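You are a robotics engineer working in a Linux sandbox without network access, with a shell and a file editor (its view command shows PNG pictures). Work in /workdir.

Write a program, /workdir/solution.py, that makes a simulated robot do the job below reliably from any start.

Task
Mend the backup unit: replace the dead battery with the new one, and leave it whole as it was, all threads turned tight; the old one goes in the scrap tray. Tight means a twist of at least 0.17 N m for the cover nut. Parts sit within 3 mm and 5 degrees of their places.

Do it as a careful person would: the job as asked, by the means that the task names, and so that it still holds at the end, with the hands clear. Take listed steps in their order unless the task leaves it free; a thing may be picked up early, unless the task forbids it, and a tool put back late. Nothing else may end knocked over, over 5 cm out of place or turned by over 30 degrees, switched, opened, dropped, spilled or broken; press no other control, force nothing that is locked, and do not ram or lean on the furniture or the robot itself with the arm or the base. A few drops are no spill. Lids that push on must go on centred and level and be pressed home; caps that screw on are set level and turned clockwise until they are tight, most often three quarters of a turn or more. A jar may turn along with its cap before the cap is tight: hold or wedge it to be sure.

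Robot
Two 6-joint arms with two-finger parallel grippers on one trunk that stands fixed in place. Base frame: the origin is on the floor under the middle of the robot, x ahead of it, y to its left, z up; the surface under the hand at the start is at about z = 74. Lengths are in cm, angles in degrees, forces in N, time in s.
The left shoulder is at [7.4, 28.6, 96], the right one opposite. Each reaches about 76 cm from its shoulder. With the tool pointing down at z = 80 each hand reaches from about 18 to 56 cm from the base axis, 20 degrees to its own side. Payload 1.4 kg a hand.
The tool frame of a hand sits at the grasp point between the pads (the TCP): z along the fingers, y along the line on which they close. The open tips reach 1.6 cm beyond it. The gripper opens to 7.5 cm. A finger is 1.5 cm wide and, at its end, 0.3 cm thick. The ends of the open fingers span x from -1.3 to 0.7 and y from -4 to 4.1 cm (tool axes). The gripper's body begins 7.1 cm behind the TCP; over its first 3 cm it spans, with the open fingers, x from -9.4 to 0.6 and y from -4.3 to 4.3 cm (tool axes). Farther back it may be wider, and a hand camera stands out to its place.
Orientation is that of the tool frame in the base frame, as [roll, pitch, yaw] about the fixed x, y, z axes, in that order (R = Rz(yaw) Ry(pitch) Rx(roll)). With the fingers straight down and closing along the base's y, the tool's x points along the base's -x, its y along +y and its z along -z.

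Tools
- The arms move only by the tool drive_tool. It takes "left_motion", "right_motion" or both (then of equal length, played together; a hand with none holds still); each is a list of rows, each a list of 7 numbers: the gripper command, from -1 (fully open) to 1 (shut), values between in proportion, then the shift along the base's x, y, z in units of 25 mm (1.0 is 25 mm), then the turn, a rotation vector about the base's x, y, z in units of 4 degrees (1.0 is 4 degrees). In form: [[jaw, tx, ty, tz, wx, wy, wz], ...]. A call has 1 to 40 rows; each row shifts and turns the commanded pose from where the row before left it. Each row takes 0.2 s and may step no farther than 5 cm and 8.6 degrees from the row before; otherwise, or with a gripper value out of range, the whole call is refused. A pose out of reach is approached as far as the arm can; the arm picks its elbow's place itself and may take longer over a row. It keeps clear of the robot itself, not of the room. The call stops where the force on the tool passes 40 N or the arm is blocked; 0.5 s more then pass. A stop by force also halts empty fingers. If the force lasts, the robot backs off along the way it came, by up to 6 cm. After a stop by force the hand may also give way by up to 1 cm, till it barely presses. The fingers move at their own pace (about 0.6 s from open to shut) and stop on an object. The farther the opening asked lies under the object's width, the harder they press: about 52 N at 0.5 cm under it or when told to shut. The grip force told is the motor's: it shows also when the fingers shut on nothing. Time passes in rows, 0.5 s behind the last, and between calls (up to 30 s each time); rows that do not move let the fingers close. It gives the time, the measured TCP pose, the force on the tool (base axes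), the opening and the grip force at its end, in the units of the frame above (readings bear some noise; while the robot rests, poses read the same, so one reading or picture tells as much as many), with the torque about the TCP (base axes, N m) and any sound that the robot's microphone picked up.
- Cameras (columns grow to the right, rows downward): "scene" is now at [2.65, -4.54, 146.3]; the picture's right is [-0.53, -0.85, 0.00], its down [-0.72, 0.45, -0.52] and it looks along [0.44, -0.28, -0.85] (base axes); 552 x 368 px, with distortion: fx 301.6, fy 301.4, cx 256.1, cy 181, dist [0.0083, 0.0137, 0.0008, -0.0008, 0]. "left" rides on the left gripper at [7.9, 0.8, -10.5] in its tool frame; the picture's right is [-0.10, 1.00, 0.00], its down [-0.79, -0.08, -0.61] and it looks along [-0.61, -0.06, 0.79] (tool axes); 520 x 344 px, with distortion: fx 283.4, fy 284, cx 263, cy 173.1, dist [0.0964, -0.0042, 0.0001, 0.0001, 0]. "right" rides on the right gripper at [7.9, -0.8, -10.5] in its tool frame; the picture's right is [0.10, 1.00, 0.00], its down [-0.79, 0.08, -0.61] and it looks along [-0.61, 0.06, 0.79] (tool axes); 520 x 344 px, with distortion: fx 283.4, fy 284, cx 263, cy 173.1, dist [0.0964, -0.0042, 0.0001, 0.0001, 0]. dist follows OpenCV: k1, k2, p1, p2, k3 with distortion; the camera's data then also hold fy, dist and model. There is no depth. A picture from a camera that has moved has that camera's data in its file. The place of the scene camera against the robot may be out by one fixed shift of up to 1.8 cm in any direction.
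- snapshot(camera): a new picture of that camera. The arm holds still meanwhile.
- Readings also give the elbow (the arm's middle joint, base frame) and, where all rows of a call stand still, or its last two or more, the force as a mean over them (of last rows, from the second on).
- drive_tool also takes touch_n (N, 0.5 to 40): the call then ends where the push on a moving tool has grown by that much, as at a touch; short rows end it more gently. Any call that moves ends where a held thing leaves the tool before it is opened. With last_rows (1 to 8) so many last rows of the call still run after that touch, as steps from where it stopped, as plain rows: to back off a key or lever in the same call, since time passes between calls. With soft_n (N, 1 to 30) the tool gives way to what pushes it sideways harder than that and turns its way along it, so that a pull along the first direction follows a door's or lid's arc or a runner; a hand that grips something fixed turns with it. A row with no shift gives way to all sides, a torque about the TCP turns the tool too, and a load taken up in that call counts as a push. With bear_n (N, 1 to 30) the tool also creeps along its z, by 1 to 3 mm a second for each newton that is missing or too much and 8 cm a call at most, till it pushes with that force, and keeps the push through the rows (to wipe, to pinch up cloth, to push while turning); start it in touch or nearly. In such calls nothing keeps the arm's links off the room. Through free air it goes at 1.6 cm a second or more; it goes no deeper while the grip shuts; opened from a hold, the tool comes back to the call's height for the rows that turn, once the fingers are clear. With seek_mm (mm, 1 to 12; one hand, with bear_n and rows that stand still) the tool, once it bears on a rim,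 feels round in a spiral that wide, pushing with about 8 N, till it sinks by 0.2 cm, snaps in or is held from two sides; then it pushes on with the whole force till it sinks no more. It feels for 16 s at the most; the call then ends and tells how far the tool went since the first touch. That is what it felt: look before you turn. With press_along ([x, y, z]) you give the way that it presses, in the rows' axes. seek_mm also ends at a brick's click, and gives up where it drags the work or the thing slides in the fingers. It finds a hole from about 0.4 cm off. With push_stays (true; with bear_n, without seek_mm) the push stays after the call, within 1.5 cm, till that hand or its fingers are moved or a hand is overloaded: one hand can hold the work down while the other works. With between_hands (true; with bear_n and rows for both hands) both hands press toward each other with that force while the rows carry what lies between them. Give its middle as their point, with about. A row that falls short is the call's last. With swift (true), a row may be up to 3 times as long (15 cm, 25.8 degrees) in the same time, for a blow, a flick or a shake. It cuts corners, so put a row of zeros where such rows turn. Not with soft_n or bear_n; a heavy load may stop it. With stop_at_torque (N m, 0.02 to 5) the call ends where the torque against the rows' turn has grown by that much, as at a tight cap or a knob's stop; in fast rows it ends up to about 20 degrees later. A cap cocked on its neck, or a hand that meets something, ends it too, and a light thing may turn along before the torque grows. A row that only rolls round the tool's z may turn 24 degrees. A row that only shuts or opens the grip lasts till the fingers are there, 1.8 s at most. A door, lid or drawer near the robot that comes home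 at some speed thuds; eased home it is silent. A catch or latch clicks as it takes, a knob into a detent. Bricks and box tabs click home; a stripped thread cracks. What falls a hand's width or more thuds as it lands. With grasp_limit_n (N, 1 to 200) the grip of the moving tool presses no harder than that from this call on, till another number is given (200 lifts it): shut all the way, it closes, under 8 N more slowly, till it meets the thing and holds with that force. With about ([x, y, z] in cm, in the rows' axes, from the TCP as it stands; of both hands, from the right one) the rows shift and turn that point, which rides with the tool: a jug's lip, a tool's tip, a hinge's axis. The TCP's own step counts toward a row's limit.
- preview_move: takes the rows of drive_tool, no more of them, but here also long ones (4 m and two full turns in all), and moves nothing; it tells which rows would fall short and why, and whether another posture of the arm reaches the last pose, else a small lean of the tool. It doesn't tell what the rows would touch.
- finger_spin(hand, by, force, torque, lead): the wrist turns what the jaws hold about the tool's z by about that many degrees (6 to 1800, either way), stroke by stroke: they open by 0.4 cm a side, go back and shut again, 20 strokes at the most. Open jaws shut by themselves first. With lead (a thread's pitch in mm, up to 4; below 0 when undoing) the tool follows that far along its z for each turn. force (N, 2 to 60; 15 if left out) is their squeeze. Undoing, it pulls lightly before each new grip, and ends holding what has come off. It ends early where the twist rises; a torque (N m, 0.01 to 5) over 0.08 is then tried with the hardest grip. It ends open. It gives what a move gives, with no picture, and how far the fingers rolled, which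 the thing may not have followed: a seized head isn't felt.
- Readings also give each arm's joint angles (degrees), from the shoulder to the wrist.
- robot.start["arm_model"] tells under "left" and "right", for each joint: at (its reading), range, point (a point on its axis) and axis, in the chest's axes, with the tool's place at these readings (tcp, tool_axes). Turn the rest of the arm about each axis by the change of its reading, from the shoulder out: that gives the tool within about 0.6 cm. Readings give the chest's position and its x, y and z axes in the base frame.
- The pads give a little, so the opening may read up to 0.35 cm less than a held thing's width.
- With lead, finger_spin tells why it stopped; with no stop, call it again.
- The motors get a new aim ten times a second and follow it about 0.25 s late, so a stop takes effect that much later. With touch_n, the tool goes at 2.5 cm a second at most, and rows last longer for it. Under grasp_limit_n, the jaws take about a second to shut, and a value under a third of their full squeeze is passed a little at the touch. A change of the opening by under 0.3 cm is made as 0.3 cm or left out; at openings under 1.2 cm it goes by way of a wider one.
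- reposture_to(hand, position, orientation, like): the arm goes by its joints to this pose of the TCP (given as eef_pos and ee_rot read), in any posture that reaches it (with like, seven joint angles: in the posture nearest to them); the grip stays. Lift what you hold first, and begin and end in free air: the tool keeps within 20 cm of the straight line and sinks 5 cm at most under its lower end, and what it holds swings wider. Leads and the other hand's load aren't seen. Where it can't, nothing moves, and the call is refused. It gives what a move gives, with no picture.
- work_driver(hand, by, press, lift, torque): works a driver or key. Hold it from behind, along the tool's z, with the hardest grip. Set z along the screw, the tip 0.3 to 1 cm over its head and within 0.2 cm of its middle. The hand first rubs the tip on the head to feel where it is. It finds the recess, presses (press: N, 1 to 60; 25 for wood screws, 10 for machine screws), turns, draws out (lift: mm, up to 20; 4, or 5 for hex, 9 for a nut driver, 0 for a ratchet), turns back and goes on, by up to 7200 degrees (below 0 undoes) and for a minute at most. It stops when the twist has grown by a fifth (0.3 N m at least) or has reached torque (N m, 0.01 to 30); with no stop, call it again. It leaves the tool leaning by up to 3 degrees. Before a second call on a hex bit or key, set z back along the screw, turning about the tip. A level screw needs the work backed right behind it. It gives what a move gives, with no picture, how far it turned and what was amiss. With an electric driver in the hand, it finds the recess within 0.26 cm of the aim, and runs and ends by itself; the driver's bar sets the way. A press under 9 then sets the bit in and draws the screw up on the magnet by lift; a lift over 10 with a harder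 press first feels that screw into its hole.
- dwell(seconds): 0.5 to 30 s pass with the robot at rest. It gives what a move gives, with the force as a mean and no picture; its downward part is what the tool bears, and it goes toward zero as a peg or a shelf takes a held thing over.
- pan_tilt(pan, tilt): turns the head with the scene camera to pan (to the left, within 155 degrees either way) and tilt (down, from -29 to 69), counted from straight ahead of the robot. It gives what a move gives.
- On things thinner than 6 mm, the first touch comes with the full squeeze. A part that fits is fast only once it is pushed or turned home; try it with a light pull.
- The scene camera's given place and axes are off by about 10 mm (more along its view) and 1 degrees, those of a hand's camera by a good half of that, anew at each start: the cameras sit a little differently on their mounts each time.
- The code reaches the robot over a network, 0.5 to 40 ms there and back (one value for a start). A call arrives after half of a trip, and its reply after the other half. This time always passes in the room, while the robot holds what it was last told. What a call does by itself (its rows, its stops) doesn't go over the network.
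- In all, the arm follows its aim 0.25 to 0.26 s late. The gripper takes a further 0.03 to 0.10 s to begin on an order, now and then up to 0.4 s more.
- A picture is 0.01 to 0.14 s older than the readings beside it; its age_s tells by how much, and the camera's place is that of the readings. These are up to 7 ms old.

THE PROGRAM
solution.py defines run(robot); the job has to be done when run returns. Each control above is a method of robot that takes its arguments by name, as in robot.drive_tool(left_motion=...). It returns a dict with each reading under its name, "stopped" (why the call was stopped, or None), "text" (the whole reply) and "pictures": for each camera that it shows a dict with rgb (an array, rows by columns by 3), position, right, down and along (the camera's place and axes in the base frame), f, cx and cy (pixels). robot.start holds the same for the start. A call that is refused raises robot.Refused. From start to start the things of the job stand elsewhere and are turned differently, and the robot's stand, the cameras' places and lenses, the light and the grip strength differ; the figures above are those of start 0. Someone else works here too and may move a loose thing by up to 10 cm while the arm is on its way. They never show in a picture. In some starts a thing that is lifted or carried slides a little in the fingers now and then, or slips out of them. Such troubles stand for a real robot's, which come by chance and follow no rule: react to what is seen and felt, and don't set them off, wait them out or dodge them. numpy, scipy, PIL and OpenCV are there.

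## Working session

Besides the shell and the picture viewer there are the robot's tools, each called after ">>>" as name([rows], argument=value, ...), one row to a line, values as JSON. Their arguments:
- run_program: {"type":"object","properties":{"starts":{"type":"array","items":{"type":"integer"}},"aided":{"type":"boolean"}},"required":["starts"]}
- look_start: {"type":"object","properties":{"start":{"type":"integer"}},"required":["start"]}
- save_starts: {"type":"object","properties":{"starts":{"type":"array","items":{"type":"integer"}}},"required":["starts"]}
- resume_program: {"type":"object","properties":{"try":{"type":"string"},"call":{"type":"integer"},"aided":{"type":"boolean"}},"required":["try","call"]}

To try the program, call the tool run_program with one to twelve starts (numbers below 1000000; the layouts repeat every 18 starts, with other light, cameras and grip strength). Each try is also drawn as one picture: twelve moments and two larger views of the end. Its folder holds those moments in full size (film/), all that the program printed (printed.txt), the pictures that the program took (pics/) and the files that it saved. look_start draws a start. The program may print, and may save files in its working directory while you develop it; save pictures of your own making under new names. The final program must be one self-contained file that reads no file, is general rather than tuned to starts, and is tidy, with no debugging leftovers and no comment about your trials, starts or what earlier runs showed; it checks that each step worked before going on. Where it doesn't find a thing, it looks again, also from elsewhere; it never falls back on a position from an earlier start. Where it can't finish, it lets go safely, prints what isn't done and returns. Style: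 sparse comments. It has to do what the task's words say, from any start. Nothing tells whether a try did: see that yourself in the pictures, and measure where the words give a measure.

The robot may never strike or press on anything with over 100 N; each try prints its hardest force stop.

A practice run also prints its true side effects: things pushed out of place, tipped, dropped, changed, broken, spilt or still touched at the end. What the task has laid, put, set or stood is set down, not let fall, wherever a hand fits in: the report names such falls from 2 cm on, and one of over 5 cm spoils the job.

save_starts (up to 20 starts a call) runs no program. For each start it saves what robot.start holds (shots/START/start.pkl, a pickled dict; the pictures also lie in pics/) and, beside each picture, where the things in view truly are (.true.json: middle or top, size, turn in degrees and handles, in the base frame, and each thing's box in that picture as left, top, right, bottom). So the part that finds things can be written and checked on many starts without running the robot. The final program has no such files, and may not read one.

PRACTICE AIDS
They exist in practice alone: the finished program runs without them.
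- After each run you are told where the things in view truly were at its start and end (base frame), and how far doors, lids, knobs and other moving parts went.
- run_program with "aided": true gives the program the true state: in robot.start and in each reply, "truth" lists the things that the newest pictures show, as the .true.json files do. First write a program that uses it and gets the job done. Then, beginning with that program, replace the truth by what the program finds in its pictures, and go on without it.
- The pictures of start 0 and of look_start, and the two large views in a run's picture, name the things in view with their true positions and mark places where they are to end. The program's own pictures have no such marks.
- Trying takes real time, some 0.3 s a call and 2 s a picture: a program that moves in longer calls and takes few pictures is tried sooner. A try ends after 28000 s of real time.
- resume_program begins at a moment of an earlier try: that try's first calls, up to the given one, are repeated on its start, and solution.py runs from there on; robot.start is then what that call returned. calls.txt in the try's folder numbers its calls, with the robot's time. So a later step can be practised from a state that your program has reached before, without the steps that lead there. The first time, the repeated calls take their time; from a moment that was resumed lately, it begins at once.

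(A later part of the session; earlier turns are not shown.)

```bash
        self.check_load(arm)
        self.let_go(arm, HOVER)
        self.note(thing, thing.T)
        self.see(thing, arm.look())

    def insert(self, arm, turn=0.0):
        """Brings the load into its guides in the unit; gives the pose of its seat."""
        thing, spin = arm.load, pose(rz(turn))
        self.swing(arm, raised(self.case.T @ thing.seat @ spin @ arm.hold.T, thing.lift))
        seat = self.case.T @ thing.seat @ spin
        point = inv(arm.hold.T)[:3, 3]

        def over(height, shift=(0, 0)):
            return pose(p=[*shift, height]) @ seat @ arm.hold.T

        def offset():
            return gap(seat, arm.T @ inv(arm.hold.T))

        def entered():
            return offset()[2] < thing.entry - 0.35

        drift = np.zeros(2)
        for k, shift in enumerate(SEARCH):
            for height in (None, 0.7) if k == 0 else (0.7,) if k % 3 == 0 else ():
                if height:
                    arm.line(over(thing.entry + height), step=1)
                view = arm.look()
                self.gauge(arm, view)
                if thing is not self.cover:
                    seat = self.see(self.case, view) @ thing.seat @ spin
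                if min(arm.room(over(0)), arm.room(over(thing.entry + 1))) < 0.5:
                    raise Trouble(f'the seat of the {thing.name} is out of reach')
            arm.line(over(thing.entry + 0.7, shift))
            for _ in range(4):
                arm.nudge(over(thing.entry + 0.35, shift), point)
                if norm(offset()[:2] - shift) < 0.05:
                    break
            log('above', thing.name, k, shift, offset())  #DEV
            arm.line(over(thing.entry - 0.5, shift - drift), step=0.25, push=1)
            log('landed', offset(), arm.reading('contact_force'))  #DEV
            if not entered():
                drift += 0.7 * (offset()[:2] - shift)
                ring = [r * rz(60 * i)[:2, 0] for i, r in enumerate([*np.linspace(0.05, 0.25, 12), 0.15, 0])]
                arm.follow(ik(arm.side, np.array([over(thing.entry - 0.4, shift + s) for s in ring])), push=1)
                log('rubbed', offset(), arm.reading('contact_force'))  #DEV
            self.check_load(arm)
            if entered():
                return pose(p=[*offset()[:2], 0]) @ seat
        arm.line(over(thing.lift))
        raise Trouble(f'the {thing.name} does not go in')

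    def fit(self, arm):
        thing = arm.load
        seat = self.insert(arm)
        T = seat @ arm.hold.T
        arm.line(raised(T, 0.2), step=0.4, push=1)
        for push in (3, 6, 11) if thing is self.bridge else (3, 6):
            arm.line(T, push=push + thing.weight / 2)
            log('press', thing.name, push, gap(T, arm.T), arm.reading('contact_force'))  #DEV
        self.check_load(arm)
        if arm.T[2, 3] > T[2, 3] + 0.3:
            arm.line(raised(T, thing.lift), step=1, free=False)
            raise Trouble(f'the {thing.name} does not go home')
        self.let_go(arm, HOVER)
        thing.inside = True
        self.note(self.case, self.case.T)
        self.check_seat(thing, arm.look())

    def check_seat(self, thing, view):
        seat = self.see(self.case, view) @ thing.seat
        match = view.track(thing.shape, seat, (0.3, 0.3, 0.3, 3, 3, 3), self.placed(thing))
        log('seat', thing.name, match.fit, untwist(inv(seat) @ match.T))  #DEV
        keep_marks(view)  #DEV

    def plan(self, thing, goal, without=()):
        """A route to the goal: the unit, the tray or, with None, a spot on the table."""
        arm = self.holder(thing)
        claims = [claim for other in self.things if other is not thing for claim in other.claims]
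        for kept_free in (claims, []):
            terrain = self.terrain(thing, *without, claims=kept_free)
            if goal is self.case:
                goals, costs = (self.case.T @ thing.seat)[None], np.zeros(1)
            elif goal is self.tray:
                goals, costs = tray_spots(self.tray.T)
            else:
                goals, costs = terrain.spots(thing)
                costs = costs + norm(goals[:, :2, 3] - self.case.T[:2, 3]) / 30
            route = plan_route(self.arms, terrain, thing, goals, costs, goal is self.case, goal is not None,
                               arm and (arm, arm.hold))
            log('route', thing.name, show_route(route))  #DEV
            if route or not claims:
                break
        return route

    def carry(self, thing, leg, goal):
        if not self.holder(thing):
            self.take(thing, leg.arm, leg.grip)
        if leg.final and goal is self.case:
            self.fit(leg.arm)
        else:
            self.put(leg.arm, leg.target, goal if leg.final else None)

    def move(self, thing, goal=None):
        for _ in range(6):
            route = self.plan(thing, goal)
            if route:
                self.carry(thing, route[0], goal)
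                if route[0].final:
                    return
            elif thing is self.new and not self.holder(thing):
                self.drag()
            else:
                break
        raise Trouble(f'there is no way to move the {thing.name}')

    def drag(self):
        sweep = plan_drag(self.arms, self.terrain(), self.terrain(self.new), self.new)
        if not sweep:
            raise Trouble('the new battery is out of reach')
        arm, start, end, after = sweep
        log('drag', arm.name, start[:3, 3], end[:3, 3], ik(arm.side, start).round(), 'expect', after[:2, 3], yaw_of(after))  #DEV
        arm.grip(0)
        self.swing(arm, raised(start, HOVER))
        arm.line(start, step=1)
        arm.line(end, step=0.4, free=False)
        log('dragged', gap(end, arm.T))  #DEV
        arm.line(raised(pose(p=0.15 * gap(end, start)[:3]) @ end, HOVER), step=1)
        arm.grip(7.5)
        self.new.T = after
        self.inspect(self.new, [arm])

    def prepare(self):
        """Brings the new battery within one carry of the unit, and keeps room for the big moves."""
        removed = (*self.nuts, self.cover, self.bar, self.bridge)
        for _ in range(10):
            route = self.plan(self.new, self.case, (*removed, self.dead))
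            if len(route) == 1 and not self.holder(self.new):
                break
            if len(route) == 1:
                self.move(self.new)
            elif route:
                self.carry(self.new, route[0], self.case)
            else:
                self.drag()
        else:
            raise Trouble('the new battery is out of reach')
        self.new.claims = [route[0].claim(self.new)]
        for thing, goal, without in ((self.dead, self.tray, removed), (self.cover, None, self.nuts)):
            thing.claims = [leg.claim(thing) for leg in self.plan(thing, goal, without)]

    def unscrew(self, nut):
        if nut.inside:
            ways = itertools.product(self.arms, nut.grips)
            stroke = plan_stroke(ways, self.terrain(nut), nut, nut.T)
            arm, grip, low, high = stroke.arm, stroke.grip, stroke.low, stroke.high
            log('stroke', arm.name, grip.lean, low, high)  #DEV
            axis = self.reach(nut, arm, grip.turned(low))
            for k in range(1, 60):
                self.close(nut, arm, grip, 40)
                start = arm.T[2, 3]
                arm.follow(stroke.path(axis, low, high, 12), push=-2.5, swift=True)
                end = axis @ pose(rz(high)) @ grip.T
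                log('undo', k, gap(end, arm.T), arm.reading('contact_force'), arm.reading('torque'), arm.width)  #DEV
                if arm.T[2, 3] > start + 0.3 or k * (high - low) > 5 * 360:
                    arm.line(raised(end, 1), step=0.4, push=-1.5)
                    log('pull', gap(end, arm.T), arm.reading('contact_force'))  #DEV
                    if arm.T[2, 3] > end[2, 3] + 0.7:
                        break
                arm.relax()
                arm.grip(grip.opening)
                axis = raised(axis, PITCH * (high - low) / 360 * (k * (high - low) < 7 * 360))
                arm.follow(stroke.path(axis, high, low, 20), swift=True)
                log('back', gap(axis @ pose(rz(low)) @ grip.T, arm.T))  #DEV
            else:
                arm.line(raised(arm.T, HOVER))
                raise Trouble(f'the {nut.name} does not come off')
            self.lift(nut, arm, grip, axis @ pose(rz(high)))
        if self.holder(nut):
            self.move(nut)

    def screw(self, nut):
        terrain, seat = self.terrain(nut), self.case.T @ nut.seat
        arm, yaws = self.holder(nut), np.arange(0, 360, 15)
        ways = [(arm, arm.hold)] if arm else list(itertools.product(self.arms, nut.grips))
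        if not arm and not nut.inside:
            efforts = {way: terrain.effort(way[0], nut.T @ pose(rz(yaws)) @ way[1].T, way[1].opening, HOVER) for way in ways}
            ways = [way for way in ways if efforts[way].min() < np.inf]
        stroke = plan_stroke(ways, terrain, nut, seat)
        arm, grip, low, high = stroke.arm, stroke.grip, stroke.low, stroke.high
        log('stroke', arm.name, grip.lean, low, high)  #DEV
        if nut.inside:
            axis = self.reach(nut, arm, grip.turned(high))
        else:
            if not arm.load:
                nut.T = nut.T @ pose(rz(yaws[efforts[arm, grip].argmin()]))
                self.take(nut, arm, grip)
            axis = raised(self.insert(arm, high) @ pose(rz(-high)), 0.5)
            arm.load, arm.weight, nut.inside = None, 0.0, True
            self.note(self.case, self.case.T)
        for k in range(1, 60):
            self.close(nut, arm, grip, 30)
            through = arm.follow(stroke.path(axis, high, low, 12), push=2.5, swift=True, stop_at_torque=0.3)
            log('do', k, through, gap(axis @ pose(rz(low)) @ grip.T, arm.T), arm.reading('contact_force'), arm.reading('torque'), arm.width)  #DEV
            yaw = low + (yaw_of(inv(axis) @ arm.T @ inv(grip.T)) - low + 30) % 360 - 30
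            tight = abs(arm.reading('torque')[2]) > 0.3 or not through
            arm.relax()
            arm.grip(grip.opening)
            if tight:
                break
            axis = raised(axis, -PITCH * (high - low) / 360 * (k * (high - low) < 6.5 * 360))
            arm.follow(stroke.path(axis, yaw, high, 20), swift=True)
        arm.line(raised(arm.T, HOVER), step=1)
        self.check_seat(nut, arm.look())

    def steps(self):
        return [('find the things', self.survey),
                ('bring the new battery within reach', self.prepare),
                *((f'take off the {nut.name}', self.unscrew, nut) for nut in self.nuts),
                *((f'take off the {part.name}', self.move, part) for part in (self.cover, self.bar, self.bridge)),
                ('put the dead battery in the scrap tray', self.move, self.dead, self.tray),
                *((f'fit the {part.name}', self.move, part, self.case)
                  for part in (self.new, self.bridge, self.bar, self.cover)),
                *((f'tighten the {nut.name}', self.screw, nut) for nut in self.nuts),
                ('clear the hands', self.withdraw, *self.arms)]


def run(robot):
    job = Job(robot)
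    steps = job.steps()
    first = restore(job, globals())  #DEV
    for i, (_, *step) in enumerate(steps):
        if i < first: continue  #DEV
        checkpoint(job, i, _)  #DEV
        try:
            job.persist(*step)
        except (Trouble, robot.Refused) as trouble:
            print(f'Stopped: {trouble}. Not done: ' + '; '.join(name for name, *_ in steps[i:]) + '.')
            return
    print('The battery is replaced and the unit is closed.')
E
python - <<'E'
def sub(f,a,b,n=1):
    s=open(f).read(); assert s.count(a)>=1,(f,a); open(f,'w').write(s.replace(a,b,n))
sub('/workdir/src/a_geometry.py','import itertools\n','import copy\nimport itertools\n')
sub('/workdir/src/d_parts.py','''        self.cost = cost + abs(lean - 8) / 25
''','''        self.cost = cost + abs(lean - 8) / 25

    def turned(self, angle):
        grip = copy.copy(self)
        grip.T = pose(rz(angle)) @ self.T
        return grip
''')
E
cat > dev/hooks.py <<'E'
import pickle, os, time, glob, numpy as np, cv2
np.set_printoptions(precision=2, suppress=True, linewidth=200)
DEV=dict(n=0, calls=0, clock=0, truth=[], f=None, t0=time.process_time())
def log(*a):
    if DEV['f'] is None: DEV['f']=open('log.txt','a')
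    print('%d %.0f'%(DEV['calls'],DEV['clock']), *[('%.2f'%x if isinstance(x,(float,np.floating)) else x) for x in a], file=DEV['f'], flush=True)
def keep(name, obj):
    with open(name+'.pkl','ab') as f: pickle.dump(obj,f)
def note_call(r):
    DEV['calls']+=1; DEV['clock']=r.get('clock',DEV['clock']); DEV['truth']=r.get('truth',DEV['truth'])
def keep_view(v, cam, r, **k):
    v.n=DEV['n']; v.cam=cam
    pickle.dump(dict(cam=cam,pic=v.picture,camera=v.camera,hidden=np.packbits(v.hidden),truth=DEV['truth'],r={a:b for a,b in r.items() if a not in('pictures','truth','text','arm_model')},**k),open('snap%03d.pkl'%DEV['n'],'wb'))
    log('snap',DEV['n'],cam); DEV['n']+=1
def keep_marks(v):
    if hasattr(v,'n') and hasattr(v,'marks'): pickle.dump(v.marks,open('marks%03d.pkl'%v.n,'wb'))
NAMES={'backup unit':'backup unit case','left nut':'cover nut','right nut':'cover nut','cover':'backup unit cover'}
def error(name,T,shape):
    best=None
    for t in DEV['truth'] or []:
        if t['name']==NAMES.get(name,name):
            P=shape.blocks().reshape(-1,3); c=(P.min(0)+P.max(0))/2
            if name=='backup unit': c[2]=4.95
            if 'top' in t: c[2]=.4
            d=np.r_[T[:3,:3]@c+T[:3,3]-t.get('centre',t.get('top')),(np.degrees(np.arctan2(T[1,0],T[0,0]))-t['yaw']+180)%360-180]
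            if best is None or np.abs(d[:3]).sum()<np.abs(best[:3]).sum(): best=d
    return best
def show_route(route):
    return ' ; '.join('%s x%.1f yaw%.0f lean%.0f ->(%.0f,%.0f,%.0f) c%.1f'%(l.arm.name[0],l.grip.T[0,3],np.degrees(np.arctan2(-l.grip.T[0,1],l.grip.T[1,1])),l.grip.lean,*l.target[:2,3],np.degrees(np.arctan2(l.target[1,0],l.target[0,0])),l.cost) for l in route) or 'NONE'
def state(job):
    s={k:v for k,v in job.__dict__.items() if isinstance(v,(np.ndarray,float,int))}
    s['_arms']=[{k:v for k,v in a.__dict__.items() if k not in('link','load','hold')} for a in job.arms]
    s['_things']=[{k:getattr(t,k) for k in('T','inside','claims')} for t in job.things]
    return s
def checkpoint(job,i,name):
    log('=== STEP',i,name,'cpu %.0f'%(time.process_time()-DEV['t0']))
    r=job.link.readings
    pickle.dump((i,r['clock'],r['left_eef_pos'],r['right_eef_pos'],state(job),DEV['calls']),open('ck_%02d.pkl'%i,'wb'))
def load_state(job,s):
    s=dict(s)
    for a,d in zip(job.arms,s.pop('_arms')): a.__dict__.update(d)
    for t,d in zip(job.things,s.pop('_things')): t.__dict__.update(d)
    job.__dict__.update(s)
def restore(job,g):
    r=job.link.readings
    if r['clock']<1: return 0
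    for f in sorted(glob.glob('/workdir/runs/*/ck_*.pkl'),reverse=True):
        i,c,l,rr,s,n=pickle.load(open(f,'rb'))
        if abs(c-r['clock'])<.15 and np.abs(np.r_[l,rr]-np.r_[r['left_eef_pos'],r['right_eef_pos']]).max()<.1:
            load_state(job,s); DEV['calls']=n; log('restored',f); return i
    raise RuntimeError('no checkpoint')
E
python - <<'E'
s=open('/workdir/tmp/mv.py').read()
s=s.replace("v.e=e\n","v.e=e\n    m=f'/workdir/runs/{r:03d}_start{s}/marks{i:03d}.pkl'\n    if os.path.exists(m): v.marks=pickle.load(open(m,'rb'))\n")
open('/workdir/tmp/mv.py','w').write(s)
E
python build.py && python -c "
import sys; sys.path.insert(0,'dev')
from sol import *
print(fk(1,HOME)[:3,3], rising(1,HOME)[[0,5,13]], fk(1,rising(1,np.array([10,60,30,40,90,0.])))[:,:3,3])
print(paced(1,[HOME,HOME+[60,0,0,0,0,0]])[:,0])"
```

```text
1704 lines
[ 21.54  52.19 105.36] [[-55.    -5.    92.    75.    90.     0.  ]
 [-55.   -15.17  81.34  75.    90.     0.  ]
 [-55.   -14.45  52.24  75.    90.     0.  ]] [[ 69.96  18.72  96.38]
 [ 69.93  18.73  98.38]
 [ 69.91  18.73 100.38]
 [ 69.88  18.74 102.38]
 [ 69.84  18.74 104.38]
 [ 69.81  18.75 106.38]
 [ 69.76  18.76 108.38]
 [ 69.69  18.77 110.05]
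 [ 69.59  18.79 110.51]
 [ 69.49  18.8  110.93]
 [ 69.4   18.82 111.3 ]
 [ 69.32  18.83 111.63]
 [ 69.25  18.85 111.92]
 [ 69.18  18.86 112.18]]
[-52.78 -48.33 -41.67 -35.   -28.33 -21.67 -15.    -8.33  -1.67   2.78   5.  ]
```

>>> run_program(starts=[4,8,12,10], aided=true)

```text
start 4: the program ran to its end; ended at 535 s after 286 calls; force stops 0; side effects: ups dead is still touched; picture: runs/024_start4/film.png
truly, at the start (base frame, cm): backup unit case middle [41.5, 34.4, 78.9], turned -62.0 degrees; new battery middle [56.4, 0.7, 76.8], turned -168.0 degrees; backup unit cover middle [41.5, 34.4, 81.5], turned -62.0 degrees; cover nut middle [35.4, 39.4, 83.6], turned -62.0 degrees; cover nut middle [42.0, 26.6, 83.6], turned -62.0 degrees; scrap tray top [40.5, -16.5, 74.4], turned -88.0 degrees; scrap tray middle [40.5, -16.5, 75.7], turned -88.0 degrees; folded orange t-shirt middle [50.7, -47.7, 76.9], turned -89.0 degrees; folded orange t-shirt middle [52.5, -48.4, 74.9], turned -91.0 degrees
truly, at the end (base frame, cm): backup unit case middle [41.4, 34.4, 78.9], turned -62.0 degrees; new battery middle [39.0, 9.7, 76.8], turned -90.0 degrees; backup unit cover middle [61.5, 42.9, 77.5], turned 30.0 degrees; contact bridge middle [62.1, 22.9, 75.0], turned -74.0 degrees; cover nut middle [38.9, 51.3, 74.8], turned -3.0 degrees; dead battery middle [38.4, -16.2, 80.7], turned -29.0 degrees; scrap tray middle [40.5, -16.5, 75.7], turned -88.0 degrees; folded orange t-shirt middle [50.7, -47.7, 76.9], turned -89.0 degrees; folded orange t-shirt middle [52.5, -48.4, 74.9], turned -91.0 degrees; backup unit leaflet middle [78.5, -0.3, 87.3], turned -107.0 degrees
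Stopped: the scrap tray is not where it was. Not done: put the dead battery in the scrap tray; fit the new battery; fit the contact bridge; fit the clamp bar; fit the cover; tighten the left nut; tighten the right nut; clear the hands.

start 8: the program ran to its end; ended at 981 s after 653 calls; force stops 0; side effects: none; picture: runs/024_start8/film.png
truly, at the start (base frame, cm): backup unit case middle [53.0, 13.8, 78.9], turned -66.0 degrees; new battery middle [59.2, -5.5, 76.8], turned -91.0 degrees; backup unit cover middle [53.0, 13.8, 81.5], turned -66.0 degrees; cover nut middle [47.3, 19.1, 83.6], turned -66.0 degrees; cover nut middle [53.1, 5.9, 83.6], turned -66.0 degrees; scrap tray top [44.8, -17.2, 74.4], turned -86.0 degrees; scrap tray middle [44.8, -17.2, 75.7], turned -86.0 degrees
truly, at the end (base frame, cm): backup unit case middle [53.0, 13.7, 78.9], turned -67.0 degrees; backup unit cover middle [53.0, 13.8, 81.5], turned -67.0 degrees; cover nut middle [47.3, 19.1, 83.6], turned 55.0 degrees; cover nut middle [53.0, 5.8, 83.6], turned 69.0 degrees; dead battery middle [44.6, -17.8, 77.2], turned -27.0 degrees; folded orange t-shirt middle [50.7, -47.7, 76.9], turned -89.0 degrees; folded orange t-shirt middle [52.5, -48.4, 74.9], turned -91.0 degrees
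The battery is replaced and the unit is closed.

start 12: the program ran to its end; ended at 190 s after 107 calls; force stops 0; side effects: none; picture: runs/024_start12/film.png
truly, at the start (base frame, cm): backup unit case middle [48.0, 23.2, 78.9], turned -36.0 degrees; new battery middle [59.6, -4.9, 76.8], turned -94.0 degrees; backup unit cover middle [48.0, 23.2, 81.5], turned -36.0 degrees; cover nut middle [40.3, 25.0, 83.6], turned -36.0 degrees; cover nut middle [52.0, 16.5, 83.6], turned -36.0 degrees; scrap tray top [50.7, -20.4, 74.4], turned -96.0 degrees; scrap tray middle [50.7, -20.4, 75.7], turned -96.0 degrees
truly, at the end (base frame, cm): backup unit case middle [48.0, 23.2, 78.9], turned -36.0 degrees; new battery middle [60.0, 1.4, 76.8], turned -116.0 degrees; backup unit cover middle [48.0, 23.2, 81.5], turned -36.0 degrees; cover nut middle [40.3, 25.0, 83.6], turned -36.0 degrees; cover nut middle [52.0, 16.5, 83.6], turned -36.0 degrees; scrap tray top [50.7, -20.4, 74.4], turned -96.0 degrees; backup unit leaflet middle [83.3, 1.1, 87.3], turned -96.0 degrees; scrap tray middle [50.7, -20.4, 75.7], turned -96.0 degrees
Stopped: the fingers are held off the new battery. Not done: bring the new battery within reach; take off the left nut; take off the right nut; take off the cover; take off the clamp bar; take off the contact bridge; put the dead battery in the scrap tray; fit the new battery; fit the contact bridge; fit the clamp bar; fit the cover; tighten the left nut; tighten the right nut; clear the hands.

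start 10: the program ran to its end; ended at 134 s after 84 calls; force stops 0; side effects: none; picture: runs/024_start10/film.png
truly, at the start (base frame, cm): backup unit case middle [53.8, 20.4, 78.9], turned -148.0 degrees; new battery middle [59.6, 0.3, 76.8], turned -72.0 degrees; backup unit cover middle [53.8, 20.4, 81.5], turned -148.0 degrees; cover nut middle [58.3, 26.8, 83.6], turned -148.0 degrees; cover nut middle [46.1, 19.2, 83.6], turned -148.0 degrees; scrap tray top [42.3, -15.9, 74.4], turned -84.0 degrees; scrap tray middle [42.3, -15.9, 75.7], turned -84.0 degrees
truly, at the end (base frame, cm): backup unit case middle [53.8, 20.4, 78.9], turned -148.0 degrees; new battery middle [59.6, 0.3, 76.8], turned -72.0 degrees; backup unit cover middle [53.8, 20.4, 81.5], turned -148.0 degrees; cover nut middle [46.1, 19.2, 83.6], turned -148.0 degrees; scrap tray top [42.3, -15.9, 74.4], turned -84.0 degrees; scrap tray middle [42.3, -15.9, 75.7], turned -84.0 degrees; backup unit leaflet middle [84.8, 6.9, 87.3], turned -94.0 degrees; folded orange t-shirt middle [50.7, -42.7, 76.9], turned -89.0 degrees; folded orange t-shirt middle [52.5, -43.4, 74.9], turned -91.0 degrees
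Stopped: the fingers are held off the new battery. Not done: bring the new battery within reach; take off the left nut; take off the right nut; take off the cover; take off the clamp bar; take off the contact bridge; put the dead battery in the scrap tray; fit the new battery; fit the contact bridge; fit the clamp bar; fit the cover; tighten the left nut; tighten the right nut; clear the hands.
```

```bash
cd /workdir && grep -v ' snap ' runs/024_start8/log.txt | grep -v -E ' (travel|back|undo|do) ' | cut -c1-170 | head -150
```

```text
0 0 === STEP 0 find the things cpu 0
4 2 mount 0.88 [-0.66  0.04  1.12  0.5  -0.11  0.36]
7 6 mount 0.96 [-0.73 -0.04  1.16  0.46 -0.2   0.41]
10 8 mount 0.88 [-0.95 -0.12  1.03  0.6  -0.04 -0.45]
13 13 mount 1.00 [-0.89 -0.17  0.98  0.59  0.03 -0.36]
15 14 spot backup unit 0.70 (array([54.98, 15.07, 73.45]), np.float64(-66.0)) err [ 1.94  1.23 -0.5  -0.49]
15 14 spot new battery 0.71 (array([60.76, -4.15, 73.54]), np.float64(-91.0)) err [ 1.58  1.35 -0.47 -0.07]
15 14 spot scrap tray 0.63 (array([ 46.11, -15.71,  73.77]), np.float64(94.0)) err [   1.31    1.48   -0.23 -179.8 ]
17 21 calibration view 0.93 [-3.07 -1.02 -0.39 -0.33  4.08  1.5 ]
17 21 offset [  0.    -0.16  -0.29  -3.26   1.4   -0.74  54.7   14.09 -65.42] rms [0.   0.   0.05 0.22 0.03 0.  ] err [1.7  0.29 0.05 0.58]
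19 25 calibration view 0.82 [ 0.15 -0.19  0.01 -0.4  -0.15  0.08]
19 25 offset [ -0.    -0.33  -0.01  -3.38   1.29  -1.23  54.69  14.04 -65.83] rms [0.44 0.05 0.2  0.18 0.23 0.24] err [1.69 0.24 0.05 0.17]
21 30 calibration view 0.89 [ 0.03  0.33 -0.13  0.18  0.07  0.15]
21 30 offset [ -0.    -0.6    0.29  -3.33   1.22  -1.33  54.56  14.14 -65.88] rms [0.67 0.44 0.5  0.22 0.2  0.3 ] err [1.56 0.34 0.05 0.12]
23 36 calibration view 0.90 [-0.11 -0.11  0.12 -0.04  0.12 -0.29]
23 36 offset [ -0.    -0.63   0.41  -3.43   1.17  -1.33  54.52  14.1  -65.97] rms [0.55 0.52 0.51 0.31 0.13 0.39] err [1.52 0.3  0.05 0.03]
25 42 calibration view 0.80 [ 0.03  0.07 -0.15  0.1   0.11 -0.07]
25 42 offset [ -0.    -0.67   0.44  -3.45   1.13  -1.36  54.53  14.1  -66.02] rms [0.5  0.51 0.57 0.3  0.18 0.36] err [ 1.53  0.3   0.05 -0.02]
27 47 calibration view 0.94 [-0.04  0.06  0.09  0.03  0.05 -0.06]
27 47 offset [ -0.    -0.65   0.45  -3.5    1.12  -1.36  54.53  14.1  -66.03] rms [0.49 0.49 0.52 0.27 0.18 0.33] err [ 1.53  0.3   0.05 -0.03]
30 60 calibration view 0.43 [-0.14  1.9   0.26  1.88 -0.65 -3.05]
32 63 calibration view 0.31 [ 1.58  2.03  0.79 -0.25 -1.12 -2.75]
34 66 calibration view 0.88 [-0.54  0.37  0.5   0.22 -1.5  -2.54]
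34 66 offset [ -0.61   0.87  -0.34  -0.42  -0.23   0.66  54.48  14.09 -66.06] rms [0.18 1.02 0.08 2.21 0.04 8.65] err [ 1.48  0.29  0.05 -0.06]
36 70 calibration view 0.91 [-0.14  0.5   0.84  1.38 -1.03 -3.61]
36 70 offset [ -0.79   1.91  -1.8    2.31  -1.15  -2.43  53.59  14.07 -66.08] rms [1.3  1.41 1.82 2.29 0.15 3.05] err [ 0.59  0.27  0.05 -0.08]
38 73 calibration view 0.93 [-0.3   0.62  0.36  1.16 -0.95 -1.55]
38 73 offset [ -0.79   1.4   -1.29   3.52  -1.7   -3.57  52.57  14.06 -66.07] rms [1.22 0.65 0.66 0.94 0.42 0.73] err [-0.43  0.26  0.05 -0.07]
38 73 head error [2.36 0.96 0.  ]
40 76 see scrap tray 1.20 fit 0.68 247 like 0.62 [ 0.31 -0.63 -0.13 -0.05  0.35 -0.09] err [  -0.72   -0.1    -0.08 -179.89]
42 79 see new battery 1.20 fit 0.90 420 like 0.75 [ 0.17 -0.1  -0.46 -0.66 -0.69 -0.09] err [-0.66  0.31 -0.47 -0.16]
42 79 === STEP 1 bring the new battery within reach cpu 11
42 79 route new battery r x0.0 yaw180 lean55 ->(38,10,-90) c10.5 ; l x0.0 yaw-0 lean20 ->(51,13,-66) c10.5
45 86 see new battery 1.20 fit 0.46 139 like 0.72 [ 0.2  -0.88 -0.2  -0.16 -0.64  0.49] err [-0.46 -0.59 -0.21  0.33]
45 86 see new battery 3 fit 0.61 148 like 0.72 [ 0.14 -0.41 -0.31  0.23 -1.01 -0.45] err [-0.54 -0.13 -0.32 -0.6 ]
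49 89 reach new battery [-0.04  0.01 -0.21 -0.35 -0.31 -0.28]
51 92 lift new battery [-0.34 -0.16 -0.55 -0.42  1.16 -0.06] [-1.8  1.6 -6.5]
52 92 gauge new battery fit 0.45 51 in tool [ 0.03  0.03  0.05 -0.13  0.44  0.07] width 4.29
54 96 gauge new battery fit 0.59 51 in tool [ 0.    0.    0.02 -0.15  0.15  0.02] width 4.29
56 99 put new battery 0.20 [ 0.13  0.17  0.12  0.31 -0.11  0.54] [-0.9 -1.3  2.1]
60 102 see new battery 1.20 fit 0.63 124 like 0.81 [ 0.09  0.19  0.08  0.4  -0.82 -0.28] err [-0.42  0.66  0.07 -0.72]
60 102 route new battery l x0.0 yaw-0 lean20 ->(51,13,-66) c2.0
60 102 route dead battery l x0.0 yaw-0 lean40 ->(43,-17,-26) c4.5
60 102 route cover l x0.0 yaw-0 lean32 ->(52,41,-15) c4.3
60 102 === STEP 2 take off the left nut cpu 14
60 102 stroke left 15 -55 155
64 115 see backup unit 1.20 fit 0.31 513 like 0.49 [ 1.09 -0.01 -0.01 -0.76  0.72  4.63] err [0.72 0.32 0.04 4.56]
64 115 see backup unit 3 fit 0.90 468 like 0.74 [ 1.82 -0.06 -0.03 -0.09  0.25 -0.12] err [ 1.41  0.2   0.02 -0.19]
68 119 reach left nut [-0.07 -0.01 -0.08  0.6   0.59  0.2 ]
111 207 pull [-0.07  0.23  0.04  0.69  0.09 -0.14] [-11.7   3.8  -5.9]
117 218 pull [-0.06  0.22  0.14  0.52  0.35 -0.17] [-6.5  2.2 -3.1]
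123 230 pull [ 0.07 -0.15  1.28 -0.21 -0.17 -0.39] [-10.8   3.7  -2.4]
124 231 lift left nut [ 0.15  0.08  0.13  0.16 -0.14  0.39] [-6.2  1.5 -4. ]
125 231 gauge left nut fit 0.87 45 in tool [ 0.16 -0.   -0.08  0.12 -0.15 -0.03] width 2.26
125 231 route left nut l x0.2 yaw-0 lean15 ->(39,26,45) c2.2
127 234 gauge left nut fit 0.94 45 in tool [ 0.03  0.   -0.05  0.05  0.27 -0.01] width 2.26
129 237 put left nut 0.20 [-0.38  0.04 -0.17  0.07  0.69  0.05] [-1.8 -0.3  6.1]
133 240 see left nut 1.20 fit 0.93 76 like 0.91 [-0.05 -0.09 -0.07  0.02  0.09 -0.03] err [ 1.45  0.36 -0.08  8.02]
133 240 === STEP 3 take off the right nut cpu 14
133 240 stroke left 30 -20 100
135 246 SHORT [-0.04  2.16 -5.67  3.79  0.4   0.22]
137 247 see backup unit 1.20 fit 0.93 196 like 0.75 [ 0.34 -0.19  0.2  -0.23  0.08 -0.07] err [ 1.67  0.03  0.25 -0.26]
140 250 reach right nut [ 0.02 -0.04  0.28 -0.19 -0.27  0.06]
218 378 pull [ 0.    0.17  0.02 -0.06 -0.74 -0.56] [-15.6  11.7  -7. ]
224 388 pull [ 0.02  0.18  0.07  0.1  -0.89 -0.06] [-4.1  5.2 -6. ]
228 394 bad width 1.63
230 396 TROUBLE the right nut was missed
230 396 stroke left 30 -20 100
233 397 see backup unit 1.20 fit 0.55 166 like 0.73 [ 0.84 -0.26  0.76 -0.44 -0.72 -0.13] err [ 2.54 -0.08  0.81 -0.39]
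233 397 TROUBLE the right nut is out of reach
233 397 stroke left 38 -20 105
236 400 see backup unit 1.20 fit 0.58 153 like 0.77 [-0.56  0.39  0.22 -0.24 -0.05  0.15] err [ 1.96  0.34  0.27 -0.25]
240 403 reach right nut [ 0.03  0.01  0.04  0.08 -0.02  0.  ]
246 414 bad width 0.00
248 416 TROUBLE the right nut was missed
248 416 stroke left 38 -25 105
251 418 see backup unit 1.20 fit 0.52 141 like 0.77 [-0.12 -0.03  0.11 -0.18 -0.14  0.21] err [ 1.74  0.33  0.16 -0.03]
254 421 reach right nut [ 0.07  0.02  0.33  0.01 -0.35  0.2 ]
257 427 pull [ 0.18  0.16  1.46 -0.15 -1.75 -0.08] [-0.4  0.3 -0.2]
258 428 lift right nut [ 0.15 -0.34  0.47 -0.28  0.51  0.13] [ 2.6 -2.5  0.3]
259 428 gauge right nut fit 0.20 47 in tool [ 0.03 -0.02  0.05  0.33  0.35 -0.26] width 2.22
259 428 route right nut l x0.0 yaw-0 lean38 ->(46,-2,0) c2.3
261 431 gauge right nut fit 0.22 57 in tool [-0.19  0.42 -0.03  0.6   0.6  -0.47] width 2.22
263 433 put right nut 0.20 [-0.41  0.44 -0.25  0.97  1.25  0.04] [-1.   0.6  4.7]
264 434 put right nut 0.80 [-0.47  0.39 -0.3   1.28  1.02 -0.05] [-4.7  3.4  8.9]
268 438 see right nut 1.20 fit 0.94 78 like 0.82 [-0.1   0.07  0.24 -0.07  0.04  0.04] err [  1.49   0.1    0.23 -15.  ]
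268 438 === STEP 4 take off the cover cpu 15
268 438 route cover l x0.0 yaw-0 lean32 ->(52,41,-15) c4.4
271 443 see backup unit 1.20 fit 0.99 368 like 0.76 [-0.14  0.12  0.06 -0.13  0.1  -0.  ] err [ 1.61  0.47  0.11 -0.03]
275 446 reach cover [ 0.01 -0.04 -0.11 -0.26  0.24 -0.1 ]
277 450 lift cover [ 0.11  0.11 -0.34  0.14  0.57  0.03] [-1.  -0.3 -4.7]
278 450 gauge cover fit 0.98 350 in tool [-0.12 -0.01  0.13  0.1  -0.17  0.09] width 1.55
280 453 gauge cover fit 0.99 346 in tool [-0.    0.    0.    0.04 -0.01 -0.01] width 1.55
282 455 put cover 0.20 [-0.13  0.1   0.02  0.37  0.12 -0.08] [-3.5 -1.5  4.1]
286 459 see cover 1.20 fit 0.91 334 like 0.75 [-0.02 -0.03  0.12  0.28 -0.1  -0.03] err [ 1.53  0.39  0.1  -0.12]
286 459 === STEP 5 take off the clamp bar cpu 16
286 459 route clamp bar l x0.0 yaw-0 lean24 ->(44,30,-15) c4.6
289 463 see backup unit 1.20 fit 0.67 696 like 0.74 [-0.17 -0.2   0.03  0.08  0.02 -0.25] err [ 1.44  0.26  0.08 -0.28]
290 464 reach clamp bar [-0.    0.04 -0.09 -0.13 -0.48 -0.07]
292 467 lift clamp bar [-0.01  0.11 -0.14 -0.08 -0.06  0.19] [-0.1  0.1 -3.3]
293 467 gauge clamp bar fit 0.82 82 in tool [ 0.04 -0.01  0.17  0.13 -1.14 -0.36] width 1.29
295 470 gauge clamp bar fit 0.92 83 in tool [-0.1  -0.    0.18 -0.01 -0.27  0.09] width 1.29
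297 473 put clamp bar 0.20 [ 0.19 -0.05 -0.26  0.04  0.17 -0.28] [-5.5  0.2  3.1]
298 474 put clamp bar 0.80 [ 0.5   0.11 -0.37 -0.02 -0.71 -0.04] [1.1 0.3 6.3]
302 477 see clamp bar 1.20 fit 0.93 125 like 0.84 [-0.04 -0.03 -0.29 -0.39 -0.67 -0.14] err [ 1.68  0.39 -0.29 -0.18]
302 477 === STEP 6 take off the contact bridge cpu 16
302 477 route contact bridge l x0.0 yaw90 lean24 ->(64,-4,-90) c5.5
304 482 SHORT [ 0.04 -2.93  3.5  -1.35  0.25 -0.07]
306 483 see backup unit 1.20 fit 0.74 569 like 0.76 [ 0.08  0.04  0.12 -0.01  0.16  0.24] err [ 1.54  0.3   0.17 -0.04]
307 485 reach contact bridge [-0.11  0.08 -0.61 -0.25  0.05 -0.35]
308 486 TROUBLE the fingers are held off the contact bridge
308 486 route contact bridge l x0.0 yaw90 lean24 ->(64,-4,-90) c5.5
311 488 see backup unit 1.20 fit 0.74 575 like 0.74 [-0.    0.05  0.1  -0.03  0.18  0.06] err [1.55 0.35 0.15 0.02]
312 490 reach contact bridge [ 0.09 -0.1   0.04 -0.16 -0.04 -0.21]
314 493 lift contact bridge [-0.07 -0.03 -0.28 -0.05 -0.    0.02] [-0.4 -0.5 -2.9]
315 493 gauge contact bridge fit 0.33 163 in tool [ 0.04  0.01 -0.24  0.77  0.48 -0.07] width 3.51
317 496 gauge contact bridge fit 0.26 165 in tool [ 0.27  0.03 -0.36  0.55 -1.42 -1.04] width 3.51
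319 498 put contact bridge 0.20 [-0.04  0.08 -0.07  0.59  0.48 -0.07] [-7.3  5.2  5.8]
323 501 see contact bridge 1.20 fit 0.75 159 like 0.73 [ 0.16  0.02  0.39 -0.34 -0.65  0.44] err [1.9  0.22 0.33 0.37]
323 501 === STEP 7 put the dead battery in the scrap tray cpu 16
323 501 route dead battery l x0.0 yaw-0 lean40 ->(43,-17,-26) c4.5
326 506 see backup unit 1.20 fit 0.68 643 like 0.68 [ 0.01  0.08  0.   -0.   -0.07 -0.08] err [ 1.56  0.43  0.05 -0.06]
330 509 reach dead battery [-0.03 -0.05  0.09  0.39 -0.17  0.21]
332 513 lift dead battery [-0.15  0.05 -0.52  0.26  0.97  0.04] [ 0.8  0.2 -8.5]
333 513 gauge dead battery fit 0.41 110 in tool [-0.    0.01 -0.05 -0.44  0.05 -0.21] width 4.29
335 517 gauge dead battery fit 0.33 116 in tool [-0.01  0.01 -0.03  0.2  -0.27 -0.04] width 4.29
335 517 see scrap tray 1.20 fit 0.47 138 like 0.51 [-0.03  0.06  0.63 -0.3   0.22  0.07] err [  -0.76   -0.04    0.63 -179.82]
335 517 see scrap tray 3 fit 0.49 182 like 0.69 [ 2.83  0.14  0.2  -0.89 -1.08  0.61] err [   2.09    0.04    0.2  -179.3 ]
335 517 TROUBLE the scrap tray is not where it was
338 525 spot scrap tray 0.65 (array([ 43.86, -17.16,  73.89]), np.float64(94.0)) err [  -0.95    0.03   -0.12 -179.91]
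338 525 route dead battery l x0.0 yaw-0 lean40 ->(43,-17,-26) c2.3
340 533 gauge dead battery fit 0.28 115 in tool [-0.05  0.03  0.06  0.23 -0.28 -0.12] width 4.29
340 533 see scrap tray 1.20 fit 0.30 128 like 0.52 [ 0.03 -0.18  0.22  0.14 -0.08  0.15] err [  -0.91   -0.15    0.22 -179.76]
340 533 see scrap tray 3 fit 0.53 180 like 0.64 [ 2.98 -0.03  0.25 -0.98 -0.87  0.1 ] err [   2.04    0.01    0.25 -179.82]
342 536 put dead battery 0.20 [ 0.32 -0.5   1.41 -0.87 -0.87 -0.54] [-0.7  3.   6.1]
346 540 see dead battery 1.20 fit 0.74 183 like 0.70 [ 0.09  0.04  0.38 -0.61 -0.25 -0.57] err [1.71 0.03 0.37 0.07]
346 540 === STEP 8 fit the new battery cpu 18
346 540 route new battery l x0.0 yaw-0 lean20 ->(53,13,-66) c2.1
349 544 see new battery 1.20 fit 0.22 193 like 0.57 [ 1.31 -0.15 -0.03 -0.07  0.13 -6.22] err [ 0.93  0.54 -0.04 -6.94]
349 544 see new battery 3 fit 0.82 177 like 0.71 [ 1.86 -0.61 -0.26  0.21  0.48  0.72] err [ 1.5   0.06 -0.27  0.  ]
353 548 reach new battery [-0.25  0.16 -0.76  0.95  1.17 -0.04]
354 549 TROUBLE the fingers are held off the new battery
354 549 route new battery l x0.0 yaw-0 lean20 ->(53,13,-66) c2.1
357 551 see new battery 1.20 fit 0.82 205 like 0.69 [ 0.1   0.14 -0.17 -0.23  0.02 -0.06] err [ 1.58  0.22 -0.18 -0.05]
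361 555 reach new battery [-0.02  0.01 -0.01 -0.02  0.24 -0.15]
363 558 lift new battery [ 0.12  0.03 -0.15  0.21  0.04 -0.03] [ 0.4  0.4 -8.6]
364 558 gauge new battery fit 0.63 182 in tool [-0.07 -0.04  0.16  0.84 -0.44 -0.52] width 4.29
366 560 gauge new battery fit 0.57 181 in tool [-0.01  0.01  0.   -0.57 -0.12  0.13] width 4.29
366 560 see backup unit 1.20 fit 0.79 437 like 0.75 [ 0.03 -0.02  0.11 -0.23  0.1   0.19] err [1.6  0.43 0.15 0.13]
368 562 gauge new battery fit 0.45 178 in tool [ 0.09 -0.   -0.13 -0.67  0.4  -0.35] width 4.29
```

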